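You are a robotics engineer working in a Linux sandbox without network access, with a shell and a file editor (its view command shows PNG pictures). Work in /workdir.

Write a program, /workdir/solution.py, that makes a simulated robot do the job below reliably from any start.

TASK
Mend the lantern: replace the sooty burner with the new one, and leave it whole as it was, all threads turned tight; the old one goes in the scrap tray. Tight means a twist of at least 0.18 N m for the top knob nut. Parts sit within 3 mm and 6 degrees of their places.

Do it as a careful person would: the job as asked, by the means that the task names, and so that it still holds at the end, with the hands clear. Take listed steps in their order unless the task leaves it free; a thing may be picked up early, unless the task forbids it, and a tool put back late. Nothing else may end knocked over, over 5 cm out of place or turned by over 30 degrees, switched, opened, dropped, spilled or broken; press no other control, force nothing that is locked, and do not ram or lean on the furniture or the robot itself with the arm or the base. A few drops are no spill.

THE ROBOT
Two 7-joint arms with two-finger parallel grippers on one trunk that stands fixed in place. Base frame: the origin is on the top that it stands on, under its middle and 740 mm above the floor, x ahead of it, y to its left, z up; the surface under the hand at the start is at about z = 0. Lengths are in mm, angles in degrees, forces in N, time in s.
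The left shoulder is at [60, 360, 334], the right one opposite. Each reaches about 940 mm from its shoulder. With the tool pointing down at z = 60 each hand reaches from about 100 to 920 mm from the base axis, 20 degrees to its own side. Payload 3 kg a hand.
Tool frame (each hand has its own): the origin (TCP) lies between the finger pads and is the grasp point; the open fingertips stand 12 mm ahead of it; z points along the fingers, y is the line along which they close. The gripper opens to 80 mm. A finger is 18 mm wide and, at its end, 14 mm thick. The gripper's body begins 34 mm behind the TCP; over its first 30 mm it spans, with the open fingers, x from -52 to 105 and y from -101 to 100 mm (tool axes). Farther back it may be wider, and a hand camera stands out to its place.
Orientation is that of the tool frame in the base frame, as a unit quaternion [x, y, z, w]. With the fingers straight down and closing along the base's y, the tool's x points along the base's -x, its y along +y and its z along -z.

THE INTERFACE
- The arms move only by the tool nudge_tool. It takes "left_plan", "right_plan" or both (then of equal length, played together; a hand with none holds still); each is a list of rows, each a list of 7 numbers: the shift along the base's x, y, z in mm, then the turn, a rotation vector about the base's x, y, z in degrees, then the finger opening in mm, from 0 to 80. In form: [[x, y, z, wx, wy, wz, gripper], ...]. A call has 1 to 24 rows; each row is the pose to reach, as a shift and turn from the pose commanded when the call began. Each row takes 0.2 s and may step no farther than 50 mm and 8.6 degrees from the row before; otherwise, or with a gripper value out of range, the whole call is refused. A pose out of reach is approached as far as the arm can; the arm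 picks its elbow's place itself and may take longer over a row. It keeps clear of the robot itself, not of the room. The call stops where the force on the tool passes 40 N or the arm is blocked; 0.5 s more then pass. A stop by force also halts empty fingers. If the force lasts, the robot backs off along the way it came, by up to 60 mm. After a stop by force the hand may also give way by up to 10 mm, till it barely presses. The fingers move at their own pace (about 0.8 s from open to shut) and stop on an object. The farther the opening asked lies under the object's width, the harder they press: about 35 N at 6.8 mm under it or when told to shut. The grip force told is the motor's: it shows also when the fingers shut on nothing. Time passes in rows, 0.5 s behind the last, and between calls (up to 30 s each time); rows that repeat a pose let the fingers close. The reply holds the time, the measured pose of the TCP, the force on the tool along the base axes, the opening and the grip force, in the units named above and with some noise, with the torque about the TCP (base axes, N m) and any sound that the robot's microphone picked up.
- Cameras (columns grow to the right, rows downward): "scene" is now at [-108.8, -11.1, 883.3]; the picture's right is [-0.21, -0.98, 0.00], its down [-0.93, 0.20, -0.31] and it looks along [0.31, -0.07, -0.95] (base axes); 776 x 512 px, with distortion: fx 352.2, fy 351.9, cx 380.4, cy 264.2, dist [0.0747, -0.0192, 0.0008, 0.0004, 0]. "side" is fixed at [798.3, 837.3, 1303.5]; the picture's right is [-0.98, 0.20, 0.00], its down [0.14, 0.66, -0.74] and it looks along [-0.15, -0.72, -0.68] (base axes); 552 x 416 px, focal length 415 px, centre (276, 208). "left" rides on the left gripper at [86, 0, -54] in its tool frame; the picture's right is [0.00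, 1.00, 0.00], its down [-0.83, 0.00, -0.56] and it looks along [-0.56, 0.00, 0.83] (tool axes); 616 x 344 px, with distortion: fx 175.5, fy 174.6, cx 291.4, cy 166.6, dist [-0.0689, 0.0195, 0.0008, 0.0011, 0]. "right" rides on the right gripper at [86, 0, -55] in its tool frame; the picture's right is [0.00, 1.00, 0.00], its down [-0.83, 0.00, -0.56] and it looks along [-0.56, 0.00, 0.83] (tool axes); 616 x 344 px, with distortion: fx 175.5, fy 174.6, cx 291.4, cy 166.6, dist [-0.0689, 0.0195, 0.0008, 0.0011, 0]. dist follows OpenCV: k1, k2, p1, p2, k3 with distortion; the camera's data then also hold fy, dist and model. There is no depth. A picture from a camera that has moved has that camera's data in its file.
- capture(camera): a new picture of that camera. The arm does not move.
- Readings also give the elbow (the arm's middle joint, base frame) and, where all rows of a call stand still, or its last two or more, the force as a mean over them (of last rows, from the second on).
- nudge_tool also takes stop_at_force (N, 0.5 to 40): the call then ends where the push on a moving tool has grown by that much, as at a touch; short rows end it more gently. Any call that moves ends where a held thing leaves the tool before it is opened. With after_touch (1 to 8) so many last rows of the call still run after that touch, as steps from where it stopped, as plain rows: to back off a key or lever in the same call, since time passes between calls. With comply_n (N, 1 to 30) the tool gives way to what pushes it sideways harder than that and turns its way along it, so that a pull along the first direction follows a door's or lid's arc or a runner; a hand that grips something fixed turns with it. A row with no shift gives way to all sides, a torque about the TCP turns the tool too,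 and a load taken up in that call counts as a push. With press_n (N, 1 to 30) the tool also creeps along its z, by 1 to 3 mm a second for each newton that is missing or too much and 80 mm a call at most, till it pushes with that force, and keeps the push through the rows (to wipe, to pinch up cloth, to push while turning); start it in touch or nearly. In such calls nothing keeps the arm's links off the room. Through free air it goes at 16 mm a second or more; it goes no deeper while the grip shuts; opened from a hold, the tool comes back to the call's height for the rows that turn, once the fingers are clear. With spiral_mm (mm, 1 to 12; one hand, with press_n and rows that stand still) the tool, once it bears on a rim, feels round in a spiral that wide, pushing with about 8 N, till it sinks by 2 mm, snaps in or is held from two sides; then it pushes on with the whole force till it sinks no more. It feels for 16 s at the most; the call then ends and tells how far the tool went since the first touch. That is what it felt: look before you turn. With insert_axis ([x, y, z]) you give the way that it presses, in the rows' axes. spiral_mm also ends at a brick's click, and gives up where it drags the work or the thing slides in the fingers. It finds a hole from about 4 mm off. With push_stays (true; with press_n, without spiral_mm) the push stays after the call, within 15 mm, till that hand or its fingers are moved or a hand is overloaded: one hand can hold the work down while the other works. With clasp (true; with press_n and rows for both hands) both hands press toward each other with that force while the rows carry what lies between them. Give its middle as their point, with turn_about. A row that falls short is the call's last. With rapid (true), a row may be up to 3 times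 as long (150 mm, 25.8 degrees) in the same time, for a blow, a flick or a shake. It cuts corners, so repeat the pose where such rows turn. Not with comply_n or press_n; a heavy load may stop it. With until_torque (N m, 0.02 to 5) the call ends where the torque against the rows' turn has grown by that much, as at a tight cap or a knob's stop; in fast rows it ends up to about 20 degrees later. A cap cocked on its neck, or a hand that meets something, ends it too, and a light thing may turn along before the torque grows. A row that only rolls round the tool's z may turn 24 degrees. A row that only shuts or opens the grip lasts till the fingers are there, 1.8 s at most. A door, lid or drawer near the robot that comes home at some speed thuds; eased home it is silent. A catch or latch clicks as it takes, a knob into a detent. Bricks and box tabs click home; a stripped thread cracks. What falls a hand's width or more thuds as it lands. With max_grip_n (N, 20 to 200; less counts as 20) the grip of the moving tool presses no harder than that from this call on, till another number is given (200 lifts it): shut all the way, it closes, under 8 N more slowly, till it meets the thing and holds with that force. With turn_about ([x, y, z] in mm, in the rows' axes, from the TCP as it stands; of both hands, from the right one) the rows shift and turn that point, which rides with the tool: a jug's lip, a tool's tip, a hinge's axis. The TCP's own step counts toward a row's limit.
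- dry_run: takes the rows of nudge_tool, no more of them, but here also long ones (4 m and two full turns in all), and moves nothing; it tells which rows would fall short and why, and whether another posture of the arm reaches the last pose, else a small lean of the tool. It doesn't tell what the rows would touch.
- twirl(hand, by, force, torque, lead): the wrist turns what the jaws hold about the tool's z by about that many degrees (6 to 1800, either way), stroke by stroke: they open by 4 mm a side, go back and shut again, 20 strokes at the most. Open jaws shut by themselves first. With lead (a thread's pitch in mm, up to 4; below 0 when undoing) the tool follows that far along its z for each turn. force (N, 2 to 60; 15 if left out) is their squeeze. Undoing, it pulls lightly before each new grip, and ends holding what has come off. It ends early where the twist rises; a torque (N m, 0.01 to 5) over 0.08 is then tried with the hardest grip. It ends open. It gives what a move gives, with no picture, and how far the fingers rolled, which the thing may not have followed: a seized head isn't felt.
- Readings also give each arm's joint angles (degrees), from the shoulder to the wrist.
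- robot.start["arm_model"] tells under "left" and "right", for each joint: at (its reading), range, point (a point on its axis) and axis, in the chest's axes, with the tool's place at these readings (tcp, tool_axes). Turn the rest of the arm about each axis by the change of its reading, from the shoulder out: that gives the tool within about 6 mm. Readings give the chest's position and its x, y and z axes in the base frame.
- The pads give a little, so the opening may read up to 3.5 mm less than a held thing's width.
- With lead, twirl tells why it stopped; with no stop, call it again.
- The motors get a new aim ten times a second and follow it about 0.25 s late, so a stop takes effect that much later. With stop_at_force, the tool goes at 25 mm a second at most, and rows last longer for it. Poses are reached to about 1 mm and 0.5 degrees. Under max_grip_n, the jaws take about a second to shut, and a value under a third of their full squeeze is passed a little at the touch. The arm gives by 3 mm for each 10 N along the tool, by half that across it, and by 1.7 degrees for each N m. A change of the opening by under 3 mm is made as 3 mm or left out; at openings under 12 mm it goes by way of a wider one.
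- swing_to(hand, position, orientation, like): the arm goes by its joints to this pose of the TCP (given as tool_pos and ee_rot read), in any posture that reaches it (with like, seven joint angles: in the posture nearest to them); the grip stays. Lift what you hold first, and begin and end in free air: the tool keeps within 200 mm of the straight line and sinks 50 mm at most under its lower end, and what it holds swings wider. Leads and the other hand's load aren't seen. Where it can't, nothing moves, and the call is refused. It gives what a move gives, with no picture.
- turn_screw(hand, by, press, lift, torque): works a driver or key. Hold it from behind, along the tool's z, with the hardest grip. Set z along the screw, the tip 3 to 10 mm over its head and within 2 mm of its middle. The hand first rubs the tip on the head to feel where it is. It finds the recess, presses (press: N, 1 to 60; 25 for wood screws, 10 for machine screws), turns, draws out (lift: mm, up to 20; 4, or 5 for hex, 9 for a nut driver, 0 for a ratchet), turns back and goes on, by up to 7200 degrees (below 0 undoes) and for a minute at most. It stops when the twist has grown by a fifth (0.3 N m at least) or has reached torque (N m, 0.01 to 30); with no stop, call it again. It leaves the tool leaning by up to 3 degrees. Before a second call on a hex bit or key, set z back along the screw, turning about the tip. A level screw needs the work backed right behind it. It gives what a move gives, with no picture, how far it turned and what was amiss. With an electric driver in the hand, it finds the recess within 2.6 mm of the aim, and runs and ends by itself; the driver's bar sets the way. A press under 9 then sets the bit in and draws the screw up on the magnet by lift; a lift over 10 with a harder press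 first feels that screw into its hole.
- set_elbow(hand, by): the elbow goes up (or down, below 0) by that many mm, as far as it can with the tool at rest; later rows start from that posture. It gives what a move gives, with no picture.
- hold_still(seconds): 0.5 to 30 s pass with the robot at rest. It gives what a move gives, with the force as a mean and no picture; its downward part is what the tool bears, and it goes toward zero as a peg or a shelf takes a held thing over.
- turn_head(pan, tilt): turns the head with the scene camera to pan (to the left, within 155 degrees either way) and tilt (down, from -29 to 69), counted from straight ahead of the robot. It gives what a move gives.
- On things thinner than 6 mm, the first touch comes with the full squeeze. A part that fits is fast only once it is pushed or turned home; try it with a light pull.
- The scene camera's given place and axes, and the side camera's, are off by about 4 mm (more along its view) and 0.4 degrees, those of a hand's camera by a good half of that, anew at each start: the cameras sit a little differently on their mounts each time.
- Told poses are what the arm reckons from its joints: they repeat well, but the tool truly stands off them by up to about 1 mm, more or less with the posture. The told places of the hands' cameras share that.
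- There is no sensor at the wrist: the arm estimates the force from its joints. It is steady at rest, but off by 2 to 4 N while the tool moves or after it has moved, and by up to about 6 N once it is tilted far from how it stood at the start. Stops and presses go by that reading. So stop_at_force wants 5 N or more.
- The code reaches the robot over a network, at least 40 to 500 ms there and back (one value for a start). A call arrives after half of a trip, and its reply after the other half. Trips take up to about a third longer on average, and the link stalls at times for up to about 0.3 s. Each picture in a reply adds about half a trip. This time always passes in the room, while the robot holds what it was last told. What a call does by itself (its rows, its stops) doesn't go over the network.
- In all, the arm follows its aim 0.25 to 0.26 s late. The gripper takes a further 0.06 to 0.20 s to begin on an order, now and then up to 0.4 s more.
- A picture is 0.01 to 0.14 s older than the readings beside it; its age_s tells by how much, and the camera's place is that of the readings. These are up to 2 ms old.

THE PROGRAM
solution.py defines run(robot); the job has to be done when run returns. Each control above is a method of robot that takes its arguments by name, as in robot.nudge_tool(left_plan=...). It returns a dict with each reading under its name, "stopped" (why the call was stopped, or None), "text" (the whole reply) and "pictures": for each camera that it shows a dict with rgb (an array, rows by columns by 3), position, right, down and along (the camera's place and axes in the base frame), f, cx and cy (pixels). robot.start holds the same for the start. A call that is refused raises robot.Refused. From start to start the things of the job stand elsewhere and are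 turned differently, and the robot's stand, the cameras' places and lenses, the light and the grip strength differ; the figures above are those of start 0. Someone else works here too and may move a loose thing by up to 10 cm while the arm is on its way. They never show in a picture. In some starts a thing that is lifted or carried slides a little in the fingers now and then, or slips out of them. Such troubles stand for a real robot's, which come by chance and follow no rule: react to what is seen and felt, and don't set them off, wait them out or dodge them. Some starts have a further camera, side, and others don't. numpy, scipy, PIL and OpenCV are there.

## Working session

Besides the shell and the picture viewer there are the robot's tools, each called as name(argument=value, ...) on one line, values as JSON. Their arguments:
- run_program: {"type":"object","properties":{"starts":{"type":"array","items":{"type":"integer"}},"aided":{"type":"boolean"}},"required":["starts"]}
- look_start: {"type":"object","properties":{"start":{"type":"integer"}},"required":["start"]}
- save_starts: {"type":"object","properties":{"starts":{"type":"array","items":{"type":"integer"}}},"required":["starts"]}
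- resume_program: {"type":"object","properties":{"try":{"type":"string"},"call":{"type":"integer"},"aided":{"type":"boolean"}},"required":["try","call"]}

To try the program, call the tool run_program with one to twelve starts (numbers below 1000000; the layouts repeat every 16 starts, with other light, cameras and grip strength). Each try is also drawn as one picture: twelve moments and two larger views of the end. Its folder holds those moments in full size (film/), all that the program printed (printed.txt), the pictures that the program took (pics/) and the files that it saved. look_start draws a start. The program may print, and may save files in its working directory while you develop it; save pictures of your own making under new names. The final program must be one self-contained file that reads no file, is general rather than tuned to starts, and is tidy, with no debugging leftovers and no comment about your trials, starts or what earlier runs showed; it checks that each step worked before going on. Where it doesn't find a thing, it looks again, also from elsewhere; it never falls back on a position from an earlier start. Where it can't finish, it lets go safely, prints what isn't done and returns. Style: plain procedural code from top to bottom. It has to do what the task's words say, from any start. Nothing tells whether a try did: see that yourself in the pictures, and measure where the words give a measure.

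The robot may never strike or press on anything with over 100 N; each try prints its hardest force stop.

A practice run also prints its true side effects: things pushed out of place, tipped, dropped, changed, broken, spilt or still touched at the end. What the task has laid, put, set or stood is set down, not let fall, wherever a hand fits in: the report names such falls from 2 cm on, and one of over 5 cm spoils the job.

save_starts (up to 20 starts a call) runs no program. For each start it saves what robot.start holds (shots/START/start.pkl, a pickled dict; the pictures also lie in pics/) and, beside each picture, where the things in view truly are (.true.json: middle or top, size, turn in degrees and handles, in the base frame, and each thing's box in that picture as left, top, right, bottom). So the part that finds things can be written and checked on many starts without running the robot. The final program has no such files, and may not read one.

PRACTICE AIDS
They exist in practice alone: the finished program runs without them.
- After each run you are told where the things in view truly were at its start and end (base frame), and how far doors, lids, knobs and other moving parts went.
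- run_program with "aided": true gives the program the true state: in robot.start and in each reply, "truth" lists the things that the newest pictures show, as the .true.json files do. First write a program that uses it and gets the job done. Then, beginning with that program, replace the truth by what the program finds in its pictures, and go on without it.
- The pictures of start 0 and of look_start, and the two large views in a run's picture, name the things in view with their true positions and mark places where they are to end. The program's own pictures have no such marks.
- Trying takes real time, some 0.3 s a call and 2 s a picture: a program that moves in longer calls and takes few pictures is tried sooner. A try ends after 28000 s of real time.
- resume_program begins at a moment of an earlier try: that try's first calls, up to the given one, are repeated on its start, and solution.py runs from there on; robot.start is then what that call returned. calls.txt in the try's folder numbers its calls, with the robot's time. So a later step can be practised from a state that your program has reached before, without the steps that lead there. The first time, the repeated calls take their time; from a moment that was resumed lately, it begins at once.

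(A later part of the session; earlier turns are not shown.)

```bash
cd /workdir; cat src/p7_match.py src/p8_find.py
```

```text
# ---------------------------------------------------------------- how the things look

# Round things as profiles from the foot up and inward: radius, height, and how clearly that corner shows as a rim.
PROFILES = {
    'nut': [(8.4, 0.1, 0.5), (8.4, 8, 0), (13.85, 9.1, 1), (13.85, 20, 0.25), (12.7, 20.85, 1)],
    'shade': [(62.2, 2.5, 1), (19.5, 15, 1), (19.5, 30, 1), (3.5, 30, 1)],
    'chimney': [(25, 1, 0.5), (24.5, 23, 1), (3.2, 23, 1)],
    'shield': [(33, 3, 1), (11.2, 6, 0), (11.2, 17, 0.5), (3.5, 17, 1)],
    'globe': [(26.3, 0, 0.7), (28.75, 0, 0.3), (28.75, 70, 1)],
    'mantle': [(10, 0, 0.5), (14, 6, 0.5), (14, 30, 1), (10, 36, 0.5), (3.5, 36, 1)],
    'burner': [(16.5, 0, 0.5), (16.5, 14, 1), (11.2, 14, 0), (11.2, 23.5, 0.5), (3.3, 24, 1)],
    'lantern': [(48, 0, 0), (55.2, 30, 1), (48, 50, 0), (33, 68, 0), (35, 81, 1), (30, 81, 1), (30, 75, 0),
                (3, 75, 0), (3, ROD_TOP, 0.5)]}
PROFILES['sooty burner'] = PROFILES['burner']
# Colours as ranges of blueness, redness and brightness, counted from the wood's.
BRASS, BLUE = ((-3, -0.3), (-0.4, 0.45), (-1.5, 2)), ((0.42, 2), (-2, -0.38), (-1.5, 1))
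CREAM, WHITE = ((0.1, 0.4), (-0.4, -0.12), (0, 1.2)), ((0.2, 0.5), (-0.45, -0.17), (0.15, 1.5))
METAL, SOOT = ((0.12, 0.55), (-0.55, 0.05), (-1.3, 2)), ((0.1, 0.55), (-0.55, -0.1), (-2.5, -0.35))
WOOD, GREY = ((-0.2, 0.25), (-0.2, 0.2), (-0.9, 0.6)), ((0.2, 0.7), (-0.7, -0.17), (-1.5, 0.15))
YELLOW = ((-0.1, 0.25), (-0.35, -0.1), (0.1, 1.2))
# Rings on their upper faces: radius, height, colour.
FACES = {
    'nut': [(4, 21, BRASS), (10, 21, BRASS)],
    'shade': [(38, 9, CREAM), (54, 4, CREAM), (15, 30, BLUE)],
    'chimney': [(10, 23, METAL), (20, 23, METAL)],
    'shield': [(18, 5, METAL), (28, 4, METAL)],
    'globe': [(15, 0, WOOD)],
    'mantle': [(7.5, 36, WHITE)],
    'burner': [(7.5, 24, BRASS), (13, 14, BRASS)],
    'sooty burner': [(7.5, 24, SOOT), (13, 14, SOOT)],
    'lantern': [(49, 48, BLUE)]}
# Flat things by the corners of a face, and its colour.
PANELS = {
    'tray': ([(-69, -54, 30), (69, -54, 30), (69, 54, 30), (-69, 54, 30)], GREY),
    'stand': ([(-50, -50, 9), (50, -50, 9), (50, 50, 9), (-50, 50, 9)], YELLOW),
    'leaflet': ([(-210, -97, 2), (210, -97, 2), (210, 55, 265), (-210, 55, 265)], WHITE)}


def ring(radius, z, count):
    angles = np.arange(count) * 2 * np.pi / count
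    return np.column_stack([radius * np.cos(angles), radius * np.sin(angles), np.full(count, z)])


def in_sight(points, camera, discs):
    """Whether the camera sees the points past discs (radius, height) around the z axis."""
    share = (discs[:, 1] - points[:, 2:]) / (camera[2] - points[:, 2:] + 1e-6)
    hits = points[:, None, :2] + share[..., None] * (camera - points)[:, None, :2]
    return ~((share > 0.002) & (np.linalg.norm(hits, axis=2) < discs[:, 0] - 0.3)).any(1)


def round_model(pieces, camera):
    """What a camera sees of round things (name, height) on one axis.

    Gives points on the edges with their directions and weights, and points on the faces with their colours.
    """
    edges, faces, discs = [], [], [(0, 0)]
    for name, foot in pieces:
        profile = np.array(PROFILES[name], float) + [0, foot, 0]
        for radius, z, weight in profile:
            points = ring(radius, z, 12 + 2 * int(radius / 2.5))
            edges.append(np.column_stack([points, np.cross(points, [0, 0, 1 / radius]), [weight] * len(points)]))
        for low, high in zip(profile, profile[1:]):
            discs += [] if name == 'globe' else [(low + share * (high - low))[:2] for share in (0, 0.12, 0.5, 1)]
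            grazing = low[0] / (np.hypot(*camera[:2]) + 1e-6)
            if high[1] - low[1] > 8 and abs(high[0] - low[0]) < 1 and grazing < 0.8:
                for angle in np.arctan2(camera[1], camera[0]) + np.arccos(grazing) * np.array([1, -1]):
                    edges += [[low[0] * np.cos(angle), low[0] * np.sin(angle), z, 0, 0, 1, min(1, 0.3 / grazing)]
                              for z in np.arange(low[1] + 2, high[1], 4 if low[0] > 5 else 10)]
        if name != 'globe' or foot == 0:
            faces += [[*point, *np.ravel(colour)] for radius, z, colour in FACES[name] for point in ring(radius, z + foot, 10)]
    edges, faces, discs = np.vstack(edges), np.reshape(faces, (-1, 9)), np.array(discs)
    return (edges[in_sight(edges[:, :3], camera, discs) & (edges[:, 6] > 0)],
            faces[in_sight(faces[:, :3] + [0, 0, 1], camera, discs)])


def panel_model(name):
    corners, colour = np.array(PANELS[name][0], float), PANELS[name][1]
    edges = [[*(a + share * (b - a)), *((b - a) / np.linalg.norm(b - a)), 1]
             for a, b in zip(corners, np.roll(corners, 1, 0)) for share in np.linspace(0.1, 0.9, 14)]
    shares = grid(*[np.linspace(0.12, 0.88, 5)] * 2)
    points = corners[0] + shares @ (corners[[1, 3]] - corners[0])
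    return np.array(edges), np.column_stack([points, np.tile(np.ravel(colour), (len(points), 1))])


def pose_axes(pose):
    """The axes of a thing at a pose: x, y, z of its foot, its turn, and its lean toward that turn."""
    return Rotation.from_euler('ZY', pose[3:], degrees=True).as_matrix()


def model(view, pieces, pose):
    """The edges and faces of a thing at a pose, in the base's axes from its foot."""
    axes, name = pose_axes(pose), pieces[0][0]
    edges, faces = panel_model(name) if name in PANELS else round_model(pieces, (view['place'] - pose[:3]) @ axes)
    if pose[4] > 45:
        middle = ring(PARTS[name]['radius'] * 0.6, PARTS[name]['height'] / 2, 10)
        faces = np.column_stack([middle, np.tile(np.ravel(FACES[name][0][2]), (10, 1))])
    return (np.column_stack([edges[:, :3] @ axes.T, edges[:, 3:6] @ axes.T, edges[:, 6]]),
            np.column_stack([faces[:, :3] @ axes.T, faces[:, 3:]]))


def outline(pieces, pose):
    """Points that span a thing at a pose."""
    if pieces[0][0] in PANELS:
        points = PANELS[pieces[0][0]][0]
    else:
        points = np.vstack([ring(radius + 1.5, foot + z, 16) for name, foot in pieces for radius, z, _ in PROFILES[name]])
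    return pose[:3] + points @ pose_axes(pose).T


def match(view, shape, places, kind):
    """How well a model fits a picture at each of the places, by its edges and by the colours of its faces."""
    edges, faces = shape
    pixels = project(view, places[:, None] + edges[:, :3])
    middle = project(view, places.mean(0) + edges[None, :, :3])
    dx, dy = (project(view, places.mean(0) + edges[:, :3] + edges[:, 3:6]) - middle[0]).T
    across = np.column_stack([dy * dy - dx * dx, -2 * dx * dy]) / (dx * dx + dy * dy + 1e-9)[:, None]
    weights = edges[:, 6] * (sample(view['free'], middle if kind == 'sharp' else pixels) > 0.99)
    fit = ((sample(view[kind], pixels) * across).sum(2) * weights).sum(1)
    fit /= np.sqrt(weights.sum(1) * edges[:, 6].sum() + 1)
    if kind == 'sharp' or len(faces) == 0:
        return fit
    pixels = project(view, places[:, None] + faces[:, :3])
    tone, free = sample(view['tones'], pixels), sample(view['free'], pixels) > 0.99
    glare = (tone[..., 2:] > 0.6) * np.float32([0.4, 0, 0])  # a glint pales the colour
    right = ((tone > faces[:, 3::2]) & (tone < faces[:, 4::2] + glare)).all(2)
    return fit * (0.35 + 0.65 * ((right & free).sum(1) + 0.5) / (free.sum(1) + 1))


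def settle(view, pieces, pose, steps):
    """Refine a pose by steps in its place, turn and lean; gives the pose and its score."""
    pose = np.array(pose, float)
    for scale in (1, 0.6, 0.35, 0.2) if any(steps[3:]) else (1,):
        options = []
        for turn in grid(*[[0, -step, step] if step else [0] for step in steps[3:]]) * scale:
            turned = pose + [0, 0, 0, *turn]
            fit = partial(match, view, model(view, pieces, turned), kind='sharp')
            turned[:3] = climb(fit, pose[:3], np.array(steps[:3]) * scale, 3 if any(steps[3:]) else 6)
            options.append((fit(turned[None, :3])[0], turned))
        pose = max(options, key=lambda option: option[0])[1]
    return pose, match(view, model(view, pieces, pose), pose[None, :3], 'plain')[0]


def spot(view, pieces, centre, reach, stances, free=(0, 0, 0), allowed=None):
    """The pose within reach of the centre at which a thing fits the picture best, and its score.

    stances are the heights, turns and leans to try, free the steps by which these may then change.
    allowed tells for places and a stance whether the thing can be there.
    """
    centre, found = np.array(centre[:2], float), []
    top = outline(pieces, np.array([*centre, *stances[0]]))[:, 2].max()
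    step = np.clip(2 * np.linalg.norm(view['place'] - [*centre, top]) / view['f'], 1.2, 6)
    cell = min(2 * reach, 20 * step)
    count = np.ceil(reach / cell - 0.5)
    shifts = grid(*[np.arange(-cell / 2, cell / 2 + step / 2, step)] * 2)
    for middle in centre + cell * grid(*[np.arange(-count, count + 1)] * 2):
        near = (middle + shifts)[np.linalg.norm(middle + shifts - centre, axis=1) <= reach]
        for stance in stances if len(near) else ():
            places = np.column_stack([near, np.full(len(near), stance[0])])
            places = places[allowed(places, stance)] if allowed else places
            if len(places):
                scores = match(view, model(view, pieces, np.array([*middle, *stance])), places, 'broad')
                found.append((scores.max(), [*places[scores.argmax(), :2], *stance]))
    found.sort(key=lambda option: -option[0])
    options = [settle(view, pieces, pose, [step / 2, step / 2, *free]) for _, pose in found[:4]]
    return max(options, key=lambda option: option[1], default=(None, 0))
# ---------------------------------------------------------------- finding things

SEEN, GLIMPSED = 0.42, 0.26  # the scores from which a fit counts: anywhere, and for the lantern near its place
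NEAR = 18
# Where things are looked for first, how far around, and in which turns.
HAUNTS = {'leaflet': ((390, -40), 300, range(-130, -49, 4)), 'lantern': ((150, -30), 400, [0]),
          'tray': ((220, 250), 400, range(0, 180, 15)), 'stand': ((230, -400), 300, range(0, 90, 15)),
          'burner': ((230, -400), 300, [0])}


def note_mounts(world):
    """Note how the hand cameras are told to sit on their tools."""
    for hand in SIDE:
        picture, (tcp, axes) = world['robot'].start['pictures'][hand], tool(world, hand)
        camera = np.column_stack([picture[key] for key in ('right', 'down', 'along')])
        world['mount'][hand] = (picture['position'] - tcp) @ axes, axes.T @ camera


def blank_arms(world, view):
    for hand in SIDE:
        centres, radii, link = arm_balls(hand, world['joints'][hand][None])
        seen = link < (5 if hand == view['camera'] else 9)
        blank_balls(view, centres[0, seen], radii[seen])


def view_of(world, camera, picture):
    """Prepare a picture for fitting.  The fingers show where a hand camera truly sits."""
    rgb = np.asarray(picture['rgb'])
    view = dict(picture, camera=camera, colour=rgb.astype(np.float32) / np.float32(rgb.mean()), tones=tones(rgb),
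                place=np.array(picture['position'], float), free=np.ones(rgb.shape[:2], np.float32),
                axes=np.column_stack([picture[key] for key in ('right', 'down', 'along')]))
    view.update(edge_maps(view['colour']))
    if camera not in SIDE:
        view['place'] += world['scene shift'] * (camera == 'scene')
        blank_arms(world, view)
        return view
    (offset, turn), gap = world['mount'][camera], world['reply'][camera + '_finger_gap']
    view['tool'] = view['axes'] @ turn.T
    view['tcp'] = view['place'] - view['tool'] @ offset
    holding = world['held'] and camera == world['hand']
    if not holding:
        world['mount errors'][camera].append(mount_error(view, gap))
    view['place'] += view['tool'] @ np.median(world['mount errors'][camera], 0)
    blank_gripper(view, gap)
    if holding:
        see_held(world, view)
    return view


def look(world, camera):
    world['view'] = view_of(world, camera, world['robot'].capture(camera=camera)['pictures'][camera])
    return world['view']


def see_held(world, view):
    """Measure where the foot of the held part is, counted from the TCP, and blank the part out."""
    name, part = world['held'], PARTS[world['held']]
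    ahead = np.cross(view['tool'][:, 1], [0, 0, -1])
    foot = view['tcp'] + part['back'] * ahead - [0, 0, part['grip']]
    pose, score = spot(view, [(name, 0)], foot, 7, [(foot[2] + dz, 0, 0) for dz in range(2, -13, -2)], (1, 0, 0))
    world['offset'] = pose[:3] - view['tcp'] if score > 0.2 else None
    blank_out(view, outline([(name, 0)], pose if score > 0.2 else np.array([*foot, 0, 0])))


def without_others(world, view, name):
    """The view without the robot and the other things, among which there are some that look like parts."""
    view = dict(view, free=view['free'].copy())
    if name in PARTS:
        blank_arms(world, view)
        blank_balls(view, MAST[MAST[:, 3] < 60, :3], MAST[MAST[:, 3] < 60, 3] + 6)
        for other in set(world['blocks']) & {'lantern', 'leaflet', *PARTS} - {name, 'globe'}:
            if other not in PARTS or world['stance'][other][1] < 45:
                blank_out(view, outline(pieces_of(world, other), np.array([*world['where'][other], *world['stance'][other]])))
    return view


def stances(world, name, wide, fallen):
    """The heights, turns and leans in which a thing may rest."""
    if name not in PARTS:
        return [(0, turn, 0) for turn in (HAUNTS[name][2] if wide else world['stance'][name][:1])]
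    part, found = PARTS[name], [(0, 0, 0), (TRAY_FLOOR, 0, 0)]
    if 'stand' in world['where']:
        found += [(STAND_TOP, 0, 0)] + [(STAND_TOP - 2, world['stance']['stand'][0] + 90 * k, 25) for k in range(4)]
    if fallen:
        found += [(part['height'], 0, 180)]
    if fallen and part['radius'] < 1.2 * part['height']:
        found += [(part['radius'] - 0.5, turn, 90) for turn in range(0, 360, 20)]
    return found


def may_rest(world, name, places, stance):
    """Whether a thing can rest at the places in this stance."""
    good = np.ones(len(places), bool)
    for place in world['refuted'].get(name, [])[1:]:
        good &= np.linalg.norm(places[:, :2] - place, axis=1) > NEAR
    if name not in PARTS:
        return good
    z, _, lean = stance
    radius, floor = PARTS[name]['radius'], places * [1, 1, 0] - [0, 0, 99]
    apart = {key: block_distances(floor, blocks).min(1) for key, blocks in world['blocks'].items() if key != name}
    to_stand, to_tray = (apart.pop(key, np.full(len(places), 99.)) for key in ('stand', 'tray'))
    del apart['room']
    good &= np.min([*apart.values(), block_distances(floor, FEET).min(1)], 0) > radius - 14
    good &= np.abs(to_tray) > radius - 9
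    if lean == 25:
        return good & (to_stand > -8) & (to_stand < radius + 3)
    if lean == 0:
        return good & {0: (to_stand > radius - 9) & (to_tray > 0), STAND_TOP: to_stand < 5, TRAY_FLOOR: to_tray < 0}[z]
    return good


def sight(world, view, name, centre, reach, fallen=False):
    """Look for a thing in a view, within reach of the centre, and note where it is; gives whether it shows."""
    wide = reach > NEAR
    free = (0, 0, 0) if name not in PANELS else (0, 1.5 if name == 'leaflet' or not wide else 7, 0)
    view, pieces = without_others(world, view, name) if wide else view, pieces_of(world, name)
    pose, score = spot(view, pieces, centre, reach, stances(world, name, wide, fallen), free, partial(may_rest, world, name))
    if score > 0.2 and 0 < pose[4] < 180:
        pose, score = settle(view, pieces, pose, [1, 1, 0, 8, 4])
    if score < (GLIMPSED if name == 'lantern' and not wide else SEEN):
        return False
    half = np.array([0, 0, PARTS[name]['height'] / 2 if name in PARTS else 0])
    record(world, name, *(pose[:3] + pose_axes(pose) @ half - half), *pose[3:])
    return True


def look_from_above(world, hand, x, y):
    """Bring a hand high over a place and take a picture with it."""
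    use(world, hand)
    dx, dy = grid([0, 50, -50, 100], [0, 50, -50]).T
    visit(world, *spot_visits(x + dx, y + dy, np.hypot(dx, dy) / 30, [(0, SWING_HEIGHT, 25)], HEADINGS[::6]))
    return look(world, hand)


def search(world, name, centre, reach, fallen=False):
    """Look for a thing from above with a hand and with the head: around the centre, then all over the table."""
    places = [(max(centre[0], 200), centre[1])] * 2 + [(280, -130), (280, 170), (280, -400), (150, 0)]
    for k, (x, y) in enumerate(places):
        hand = world['hand'] if world['held'] or k == 0 else 'left' if y > 0 else 'right'
        if k == 1 and not world['held']:
            rest(world, world['hand'])
        for camera in ('scene',) if k == 1 else (hand, 'scene'):
            try:
                view = look(world, camera) if camera == 'scene' else look_from_above(world, hand, x, y)
            except Blocked:
                continue
            if sight(world, view, name, *((centre, reach) if k < 2 else ((x, y), 350)), fallen):
                return
    raise Trouble('the %s is nowhere to be seen' % name)


def still_there(world, name):
    """Look at a thing with the working hand and note where it is; gives False if the way to it has to be planned anew."""
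    name = 'lantern' if name in world['stack'] else name
    before, view = world['where'][name], look(world, world['hand'])
    fallen = world['stance'][name][1] > 45
    if sight(world, view, name, before, NEAR + 15 * fallen, fallen):
        world['refuted'][name] = []
        return np.linalg.norm(world['where'][name][:2] - before[:2]) < 10
    world['refuted'].setdefault(name, []).append(before[:2])
    if not sight(world, view, name, before, 140, fallen):
        search(world, name, before[:2], 200, name in PARTS)
    return False


def find_loose(world, name, on_rod=True):
    """Find a part that has left the fingers: on the rod, in the tray or on the table, whichever way up.

    A part that seems to be on the rod counts as raised, so that it is gripped again.
    """
    view, place, lantern = look(world, world['hand']), here(world)[:2], world['where']['lantern']
    forget(world, name)
    world['left at'].pop(name, None)
    world['failed'].pop(name, None)
    if on_rod and np.linalg.norm(place - lantern[:2]) < 120:
        seat = PARTS[name]['seat']
        heights = [seat + THREAD_LENGTH] if name == 'nut' else [seat + 0.1, LEDGE]
        scores = [spot(view, [(name, z)], lantern, 5, [(0, 0, 0)])[1] - 0.2 * (z == LEDGE) for z in heights]
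        if max(scores) > GLIMPSED:
            return put_on(world, name, heights[np.argmax(scores)] - seat)
    if not (sight(world, view, name, place, NEAR) or sight(world, view, name, place, 250, True)):
        search(world, name, place, 300, True)
    if name == 'sooty burner':
        world['scrapped'] = block_distances(world['where'][name] - [0, 0, 99], world['blocks']['tray'])[0] < 0


def note_table(world, views):
    """Note the places in front of the robot that the pictures show to be bare table."""
    places = grid(np.arange(40, 591, 20), np.arange(-400, 331, 20), [0])
    points, bare = places[:, None] + np.vstack([ring(15, 0, 6), ring(38, 0, 14)]), 0
    for view in views:
        pixels = project(view, points)
        tone, low_high = sample(view['tones'], pixels), np.array(WOOD)
        wood = ((tone > low_high[:, 0]) & (tone < low_high[:, 1])).all(2)
        bare = bare | (wood & (sample(view['free'], pixels) > 0.99))
    world['table'] = places[(bare.mean(1) > 0.8) & (places @ [1, 0.63, 0] < 640), :2]


def survey(world):
    """Find the lantern, the tray, the leaflet, the stand and the new burner, and put the arms at rest."""
    note_mounts(world)
    views = {camera: view_of(world, camera, picture) for camera, picture in world['robot'].start['pictures'].items()}
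    missing = [name for name in ('leaflet', 'lantern', 'tray') if not sight(world, views['scene'], name, *HAUNTS[name][:2])]
    note_room(world)
    if missing:
        world['blocks']['unknown'] = np.array([[350, 0, 0, 330, 420, 0, 270.]])
    for hand in ('right', 'left'):
        rest(world, hand)
    scene = look(world, 'scene')
    for name in missing:
        if not sight(world, scene, name, *HAUNTS[name][:2]):
            search(world, name, *HAUNTS[name][:2])
    world['blocks'].pop('unknown', None)
    note_room(world)
    close = look_from_above(world, 'right', 280, -400)
    rough = world['where']['leaflet']
    if not missing and sight(world, close, 'leaflet', rough, NEAR):
        world['scene shift'] = world['where']['leaflet'] - rough
        scene['place'] += world['scene shift']
        for name in ('lantern', 'tray'):
            record(world, name, *(world['where'][name] + world['scene shift']), *world['stance'][name])
    sight(world, close, 'stand', *HAUNTS['stand'][:2])
    if not sight(world, close, 'burner', *HAUNTS['burner'][:2]):
        search(world, 'burner', *HAUNTS['burner'][:2])
    note_table(world, [scene, close])
```

```bash
cd /workdir; sed -n 1,330p src/p9_job.py
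```

```text
# ---------------------------------------------------------------- handling the parts


def free_spots(world, name):
    """Places on the table with room for the part, and what it costs to go there."""
    part, (x, y) = PARTS[name], world['table'].T
    blocks = np.vstack([value for key, value in world['blocks'].items() if key != name] + [FEET])
    room = block_distances(np.column_stack([x, y, 0 * x]), blocks).min(1) - part['radius']
    away = np.hypot(x - world['where']['lantern'][0], y - world['where']['lantern'][1])
    free = (room > 22) & (away > 95 + part['radius'])
    spots = np.column_stack([x, y, np.tile([0, 0, 0, part['radius'], part['height']], (len(x), 1))])
    for other, balls in world['kept free'].items():
        if name not in WHOLE or WHOLE.index(other) < WHOLE.index(name):
            free &= (block_distances(balls[:, :3], spots) - balls[:, 3:]).min(0) > 0
    return x[free], y[free], (away / 120 + np.maximum(45 - room, 0) / 12)[free]


def spot_visits(x, y, costs, steps, headings):
    """Chains and their costs for all pairs of a place and a heading."""
    count = len(headings)
    return visits(np.repeat(x, count), np.repeat(y, count), steps, np.tile(headings, len(x))), np.repeat(costs, count)


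def clear_height(part):
    """How high the TCP has to be for the held part to pass over the rod."""
    return max(TRAVEL_HEIGHT, ROD_TOP + 17 + part['grip'])


def lantern_steps(name):
    """The steps of a visit to the lantern: where the rod shows beside the held part, over it, and down."""
    part = PARTS[name]
    return [(part['aside'], clear_height(part), part['tilt']), (part['back'], clear_height(part), part['tilt']),
            (part['back'], part['seat'] + part['grip'], part['tilt'])]


def table_steps(name, foot=0):
    part = PARTS[name]
    return [(part['back'], foot + part['grip'] + 55, part['tilt']), (part['back'], foot + part['grip'], part['tilt'])]


def lantern_errand(world, name, first=0):
    return visits(*world['where']['lantern'][:2], lantern_steps(name)[first:]), 0


def table_errand(world, name):
    x, y, foot = world['where'][name]
    return visits(x, y, table_steps(name, foot)), 0


def parking_errand(world, name):
    return spot_visits(*free_spots(world, name), table_steps(name), HEADINGS[::3])


def tray_errand(world):
    """The hand stands steeper over the tray, to clear its rim."""
    x, y, _ = world['where']['tray']
    chains = np.vstack([visits(x + dx, y + dy, [(0, 130, tilt), (0, TRAY_FLOOR + 33, tilt)], HEADINGS[::2])
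                        for tilt in (38, 20) for dx, dy in ((0, 0), (8, 8), (8, -8))])
    return chains, (38 - chains[:, 0, 4]) / 4 + np.hypot(chains[:, 0, 0] - x, chains[:, 0, 1] - y) / 6


def without(world, names):
    """The world as it will be with these things out of the way."""
    return dict(world, blocks={key: value for key, value in world['blocks'].items() if key not in names})


def side_spots(world, name):
    """Places from which a hand can take the part to the lantern: x, y, costs and the balls of that arm there."""
    part, bare = PARTS[name], without(world, [name] + (world['stack'] if 'sooty burner' in world['stack'] else []))
    hand = best_hand(bare, open_gap(part), lantern_errand(world, name), parking_errand(world, name))[0]
    chains, costs = promising(bare, hand, *parking_errand(world, name), open_gap(part))
    if len(chains):
        q, rooms, numbers = high_postures(dict(bare, joints=REST), hand, chains, costs, open_gap(part), None, 400)
    if len(chains) == 0 or len(q) == 0:
        return [], [], [], []
    ends = chains[numbers, -1]
    low = follow(dict(bare, joints=REST), hand, q, np.stack([at_height(ends, SWING_HEIGHT), ends], 1), open_gap(part))[0]
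    centres, radii, link = arm_balls(hand, low, open_gap(part))
    radii = np.broadcast_to(radii + np.where(link == 8, 5, 14) + AMPLE, centres.shape[:2])
    x, y, heading = ends[:, 0], ends[:, 1], np.radians(ends[:, 3])
    return (x + part['back'] * np.cos(heading), y + part['back'] * np.sin(heading),
            costs[numbers] + np.maximum(2 * AMPLE - rooms, 0), np.dstack([centres, radii]))


def reserve(world):
    """Keep places free for the parts that need most room, with room for the arm that handles them."""
    plans = []
    for attempt in range(5):
        plan, worst = dict(world, hand='left', **{'kept free': dict(world['kept free'])}), 0
        for name in ('mantle', 'globe', 'shade'):
            x, y, costs, balls = side_spots(plan, name)
            if len(x):
                best = np.argmin(costs + world['dice'].uniform(0, 3 * attempt, len(x)))
                plan['kept free'][name] = np.vstack([balls[best], [x[best], y[best], 20, PARTS[name]['radius'] + 25]])
            worst = max(worst, costs[best] if len(x) else 99)
        plans.append((worst, plan['kept free']))
        if worst < 2 * AMPLE:
            break
    world['kept free'] = min(plans, key=lambda plan: plan[0])[1]


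def over(world, place, back, z):
    """The pose at a height that brings the TCP to a place, or that far short of it."""
    heading = np.radians(here(world)[3])
    return here(world, x=place[0] - back * np.cos(heading), y=place[1] - back * np.sin(heading), z=z)


def feel_down(world, z, wanted, mm=5, force=6):
    """Sink toward z and give the height reached; a stop above the wanted height has to come twice."""
    x, y = here(world)[:2]
    reached = np.inf
    for _ in range(4):
        glide(world, [here(world, x=x, y=y, z=z)], mm, stop_at_force=force)
        last, reached = reached, tool(world, world['hand'])[0][2]
        if reached <= wanted or reached > last - 0.8:
            break
    return reached


def grasp(world, name, z):
    """Sink to the height z around the part and shut the fingers; gives whether they hold it."""
    part = PARTS[name]
    glide(world, [here(world, z=min(here(world)[2], z + 28))], 30)
    if feel_down(world, z, z + 1.5) < z + 3:
        for _ in range(2):
            excess = set_gap(world, part['width'] - 8, max_grip_n=part['squeeze']) - part['width']
            if -4.5 < excess < 2.5:
                return True
            set_gap(world, open_gap(part))
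            if excess < 0:
                break
            glide(world, [here(world, z=here(world)[2] + 2)])
    glide(world, [here(world, z=max(z + 55, TRAVEL_HEIGHT if name in world['stack'] else 0))], 25)
    return False


def lift(world, name):
    """Raise the grasped part off the rod or the table."""
    on_rod = name in world['stack']
    world['held'] = name
    forget(world, name)
    z = clear_height(PARTS[name]) if on_rod else here(world)[2] + 40
    if not glide(world, [here(world, z=z)], 14):
        raise Trouble('the %s does not come free' % name)


def let_go(world, z):
    """Open the fingers around the part and rise to the height z."""
    name, world['held'] = world['held'], None
    set_gap(world, open_gap(PARTS[name]))
    glide(world, [here(world, z=z)], 25)


def turning_costs(world, name, wanted):
    """What each heading costs: the wanted one least, those that have failed most."""
    costs = sum(12. * (np.abs(wrapped(HEADINGS - heading)) < 25) for heading in world['failed'].get(name, []))
    return costs + (0 * HEADINGS if wanted is None else np.minimum(np.abs(wrapped(HEADINGS - wanted)) / 3, 9))


def fail(world, name):
    world['failed'].setdefault(name, []).append(here(world)[3])
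    raise Missed(name)


def take(world, name):
    """Pick a part from the lantern or from the table."""
    part = PARTS[name]
    world['gap'][world['hand']], world['steps'] = open_gap(part), table_steps(name)
    chains = (lantern_errand(world, name, 1) if name in world['stack'] else table_errand(world, name))[0]
    chain = visit(world, chains, turning_costs(world, name, world['left at'].get(name)))
    if not still_there(world, name):
        raise Missed(name)
    x, y, foot = world['where'][name]
    glide(world, [over(world, (x, y), part['back'], chain[0, 2])])
    if not grasp(world, name, foot + part['grip']):
        fail(world, name)
    world['taken at'][name] = world['taken at'].get(name, 0) + here(world)[3] - world['left at'].pop(name, 0)
    lift(world, name)


def set_down(world, z):
    """Lower the held part till it stands, which it should with the TCP at z, and let go of it."""
    glide(world, [here(world, z=z + 16)], 25)
    feel_down(world, z - 7, z + 2, 1.5)
    let_go(world, z + 55)


def park(world, name, spots=None):
    """Stand the held part on the best of the spots (x, y, costs), or on any free place of the table."""
    visit(world, *spot_visits(*(spots or free_spots(world, name)), world['steps'], HEADINGS[::3]))
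    back, z, _ = world['steps'][-1]
    record(world, name, *over(world, here(world), -back, 0)[:2], 0)
    world['left at'][name] = here(world)[3]
    world['kept free'].pop(name, None)
    set_down(world, z)
    still_there(world, name)


def line_up(world, name, chains, costs=0):
    """Bring the held part over the rod; gives the height of the TCP over the part's foot."""
    chain = visit(world, chains, costs)
    if not still_there(world, 'lantern'):
        raise Missed('lantern')
    offset = world['offset']
    if offset is None:
        world['stuck'] = True
        raise Missed(name)
    glide(world, [over(world, world['where']['lantern'] - offset, 0, chain[0, 2])], 30)
    glide(world, [here(world, z=ROD_TOP + 5 - offset[2])], 20)
    return -offset[2]


def feel_for_hole(world, mm):
    """Let the hand feel round in a spiral till the held part slips down the rod; gives the height reached."""
    nudge(world, rows_to(world, np.array([here(world)] * 2)), press_n=5, spiral_mm=mm, insert_axis=[0, 0, -1])
    aim_here(world, world['hand'])
    check_held(world)
    return here(world)[2]


def thread(world, name):
    """Put the held part over the rod and down to its seat.  It may catch at the tip and at the foot of the thread."""
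    part = PARTS[name]
    costs = turning_costs(world, 'rod', world['taken at'][name] if name in COVERS else None)
    hang = line_up(world, name, lantern_errand(world, name)[0], costs)
    seat, reached = part['seat'] + hang, here(world)[2]
    for _ in range(6):
        for z, mm in ((ROD_TOP - 14 + hang, 2), (seat + 6, 5), (seat - 4, 1.5)):
            if reached > z + 1.5:
                reached = feel_down(world, z, np.inf, mm)
            if reached > z + 1.5:
                break
        if reached > seat + 2.5:
            reached = feel_for_hole(world, 3 if reached - hang + part['height'] > ROD_TOP - 1 else 1.5)
        if reached <= seat + 2.5:
            let_go(world, clear_height(part))
            return put_on(world, name)
    glide(world, [here(world, z=clear_height(part))], 14)
    world['stuck'] = 'rod' in world['failed']
    fail(world, 'rod')


def scrap(world, name):
    """Lay the held burner in the tray."""
    aside = visit(world, *tray_errand(world))[0, :3] - world['where']['tray']
    if not still_there(world, 'tray'):
        raise Missed('tray')
    glide(world, [over(world, world['where']['tray'] + aside, 0, 130)])
    set_down(world, TRAY_FLOOR + 33)
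    find_loose(world, name)


def pick_anyhow(world, name, goals):
    """Pick a part from the table with the hand and tilt that suit both it and the goals (x, y, costs)."""
    part, (x, y, foot), options = PARTS[name], world['where'][name], []
    gap, grip, widths = (58, 18, (16, 40)) if 'burner' in name else (open_gap(part), part['grip'], part['width'] + np.array([-5, 3]))
    stand = world['blocks'].pop('stand', np.zeros((0, 7)))
    costs = turning_costs(world, name, None)
    for back, tilt in ((2, 44), (4, 53), (2, 25), (0, 8)):
        source = visits(x, y, [(back, foot + grip + 60, tilt), (back, foot + grip, tilt)])
        steps = [(back, grip + 60, tilt), (back, grip, tilt)]
        for hand in (world['hand'], OTHER[world['hand']]):
            room = min(room_for(world, hand, source, costs, gap), 2 * AMPLE)
            onward = room > SCANT and room_for(world, hand, *spot_visits(*goals, steps, HEADINGS[::3]), gap) > 0
            options.append((room + 10 * onward - len(options) / 4 - world['doubt'][hand] / 2, hand, source, steps))
        if max(option[0] for option in options) > 10 + AMPLE:
            break
    _, hand, source, world['steps'] = max(options, key=lambda option: option[0])
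    use(world, hand)
    world['gap'][hand] = gap
    visit(world, source, costs)
    world['blocks']['stand'] = stand
    if not still_there(world, name):
        raise Missed(name)
    x, y, foot = world['where'][name]
    glide(world, [over(world, (x, y), world['steps'][0][0], foot + grip + rise) for rise in (60, 24)], 30)
    if feel_down(world, foot + grip, foot + grip + 4) < foot + grip + 8:
        if widths[0] < set_gap(world, part['width'] - 8, max_grip_n=part['squeeze']) < widths[1]:
            return lift(world, name)
    set_gap(world, gap)
    glide(world, [here(world, z=foot + grip + 60)], 25)
    fail(world, name)


def pick_fallen(world, name):
    """Pick up a part that lies on its side or stands on its head, so that the hand can turn it toward upright."""
    part, (turn, lean), options = PARTS[name], world['stance'][name], []
    if part['radius'] > 1.2 * part['height']:
        raise Trouble('the %s lies upside down' % name)
    gap, grip = min(80, 2 * part['radius'] + 28), max(16, 0.6 * part['height'])
    shift = (grip - part['height'] / 2) * np.array([np.cos(np.radians(turn)), np.sin(np.radians(turn)), 0]) * (lean < 135)
    low, high = (max(part['radius'], 17), grip + 4) if lean < 135 else (grip + 2, part['radius'] + 4)
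    for way, tilt, then in ((0, -22, 58), (180, 55, -24), (0, 12, 12), (180, 12, 12), (0, 40, 40), (180, 40, 40)):
        z = low + 3 * (tilt > 45)
        source = visits(*(world['where'][name] + shift)[:2], [(0, z + 70, tilt), (0, z, tilt)])
        off = np.abs(wrapped(HEADINGS - turn - way)) * (lean < 135)
        errand = source[off < 11], (off / 3 + turning_costs(world, name, None))[off < 11]
        z = low if tilt == then else high
        for hand in SIDE:
            room = min(room_for(world, hand, *errand, gap), AMPLE) - world['doubt'][hand] / 2
            options.append((room + 12 * (tilt != then) - errand[1].min(), hand, errand, [(0, z + 55, then), (0, z, then)]))
    _, hand, errand, world['steps'] = max(options, key=lambda option: option[0])
    use(world, hand)
    world['gap'][hand] = gap
    z = visit(world, *errand)[-1, 2]
    if not still_there(world, name) or abs(wrapped(world['stance'][name][0] - turn)) * (lean < 135) > 25:
        raise Missed(name)
    glide(world, [over(world, world['where'][name] + shift, 0, z + rise) for rise in (70, part['radius'] + 18)], 30)
    if feel_down(world, z, z + 4) < z + 7:
        if -8 < set_gap(world, part['width'] - 8, max_grip_n=part['squeeze']) - 2 * part['radius'] < 3:
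            return lift(world, name)
    set_gap(world, gap)
    glide(world, [here(world, z=z + 70)], 25)
    fail(world, name)


def relay(world, name):
    """Move a part on the table to a place from which a hand can take it to the lantern."""
    for _ in range(3):
        x, y, costs, balls = side_spots(world, name)
        if len(x) == 0:
            raise Blocked('there is no room on the table for the %s' % name)
        pick_anyhow(world, name, (x, y, costs))
        goals = spot_visits(x, y, costs, world['steps'], HEADINGS[::3])
        if room_for(world, world['hand'], *goals, open_gap(PARTS[name])) > 0:
            park(world, name, (x, y, costs))
            spot = world['where'][name]
            world['kept free'][name] = balls[(np.hypot(x - spot[0], y - spot[1]) + costs / 10).argmin()]
            del world['left at'][name]
            return
```

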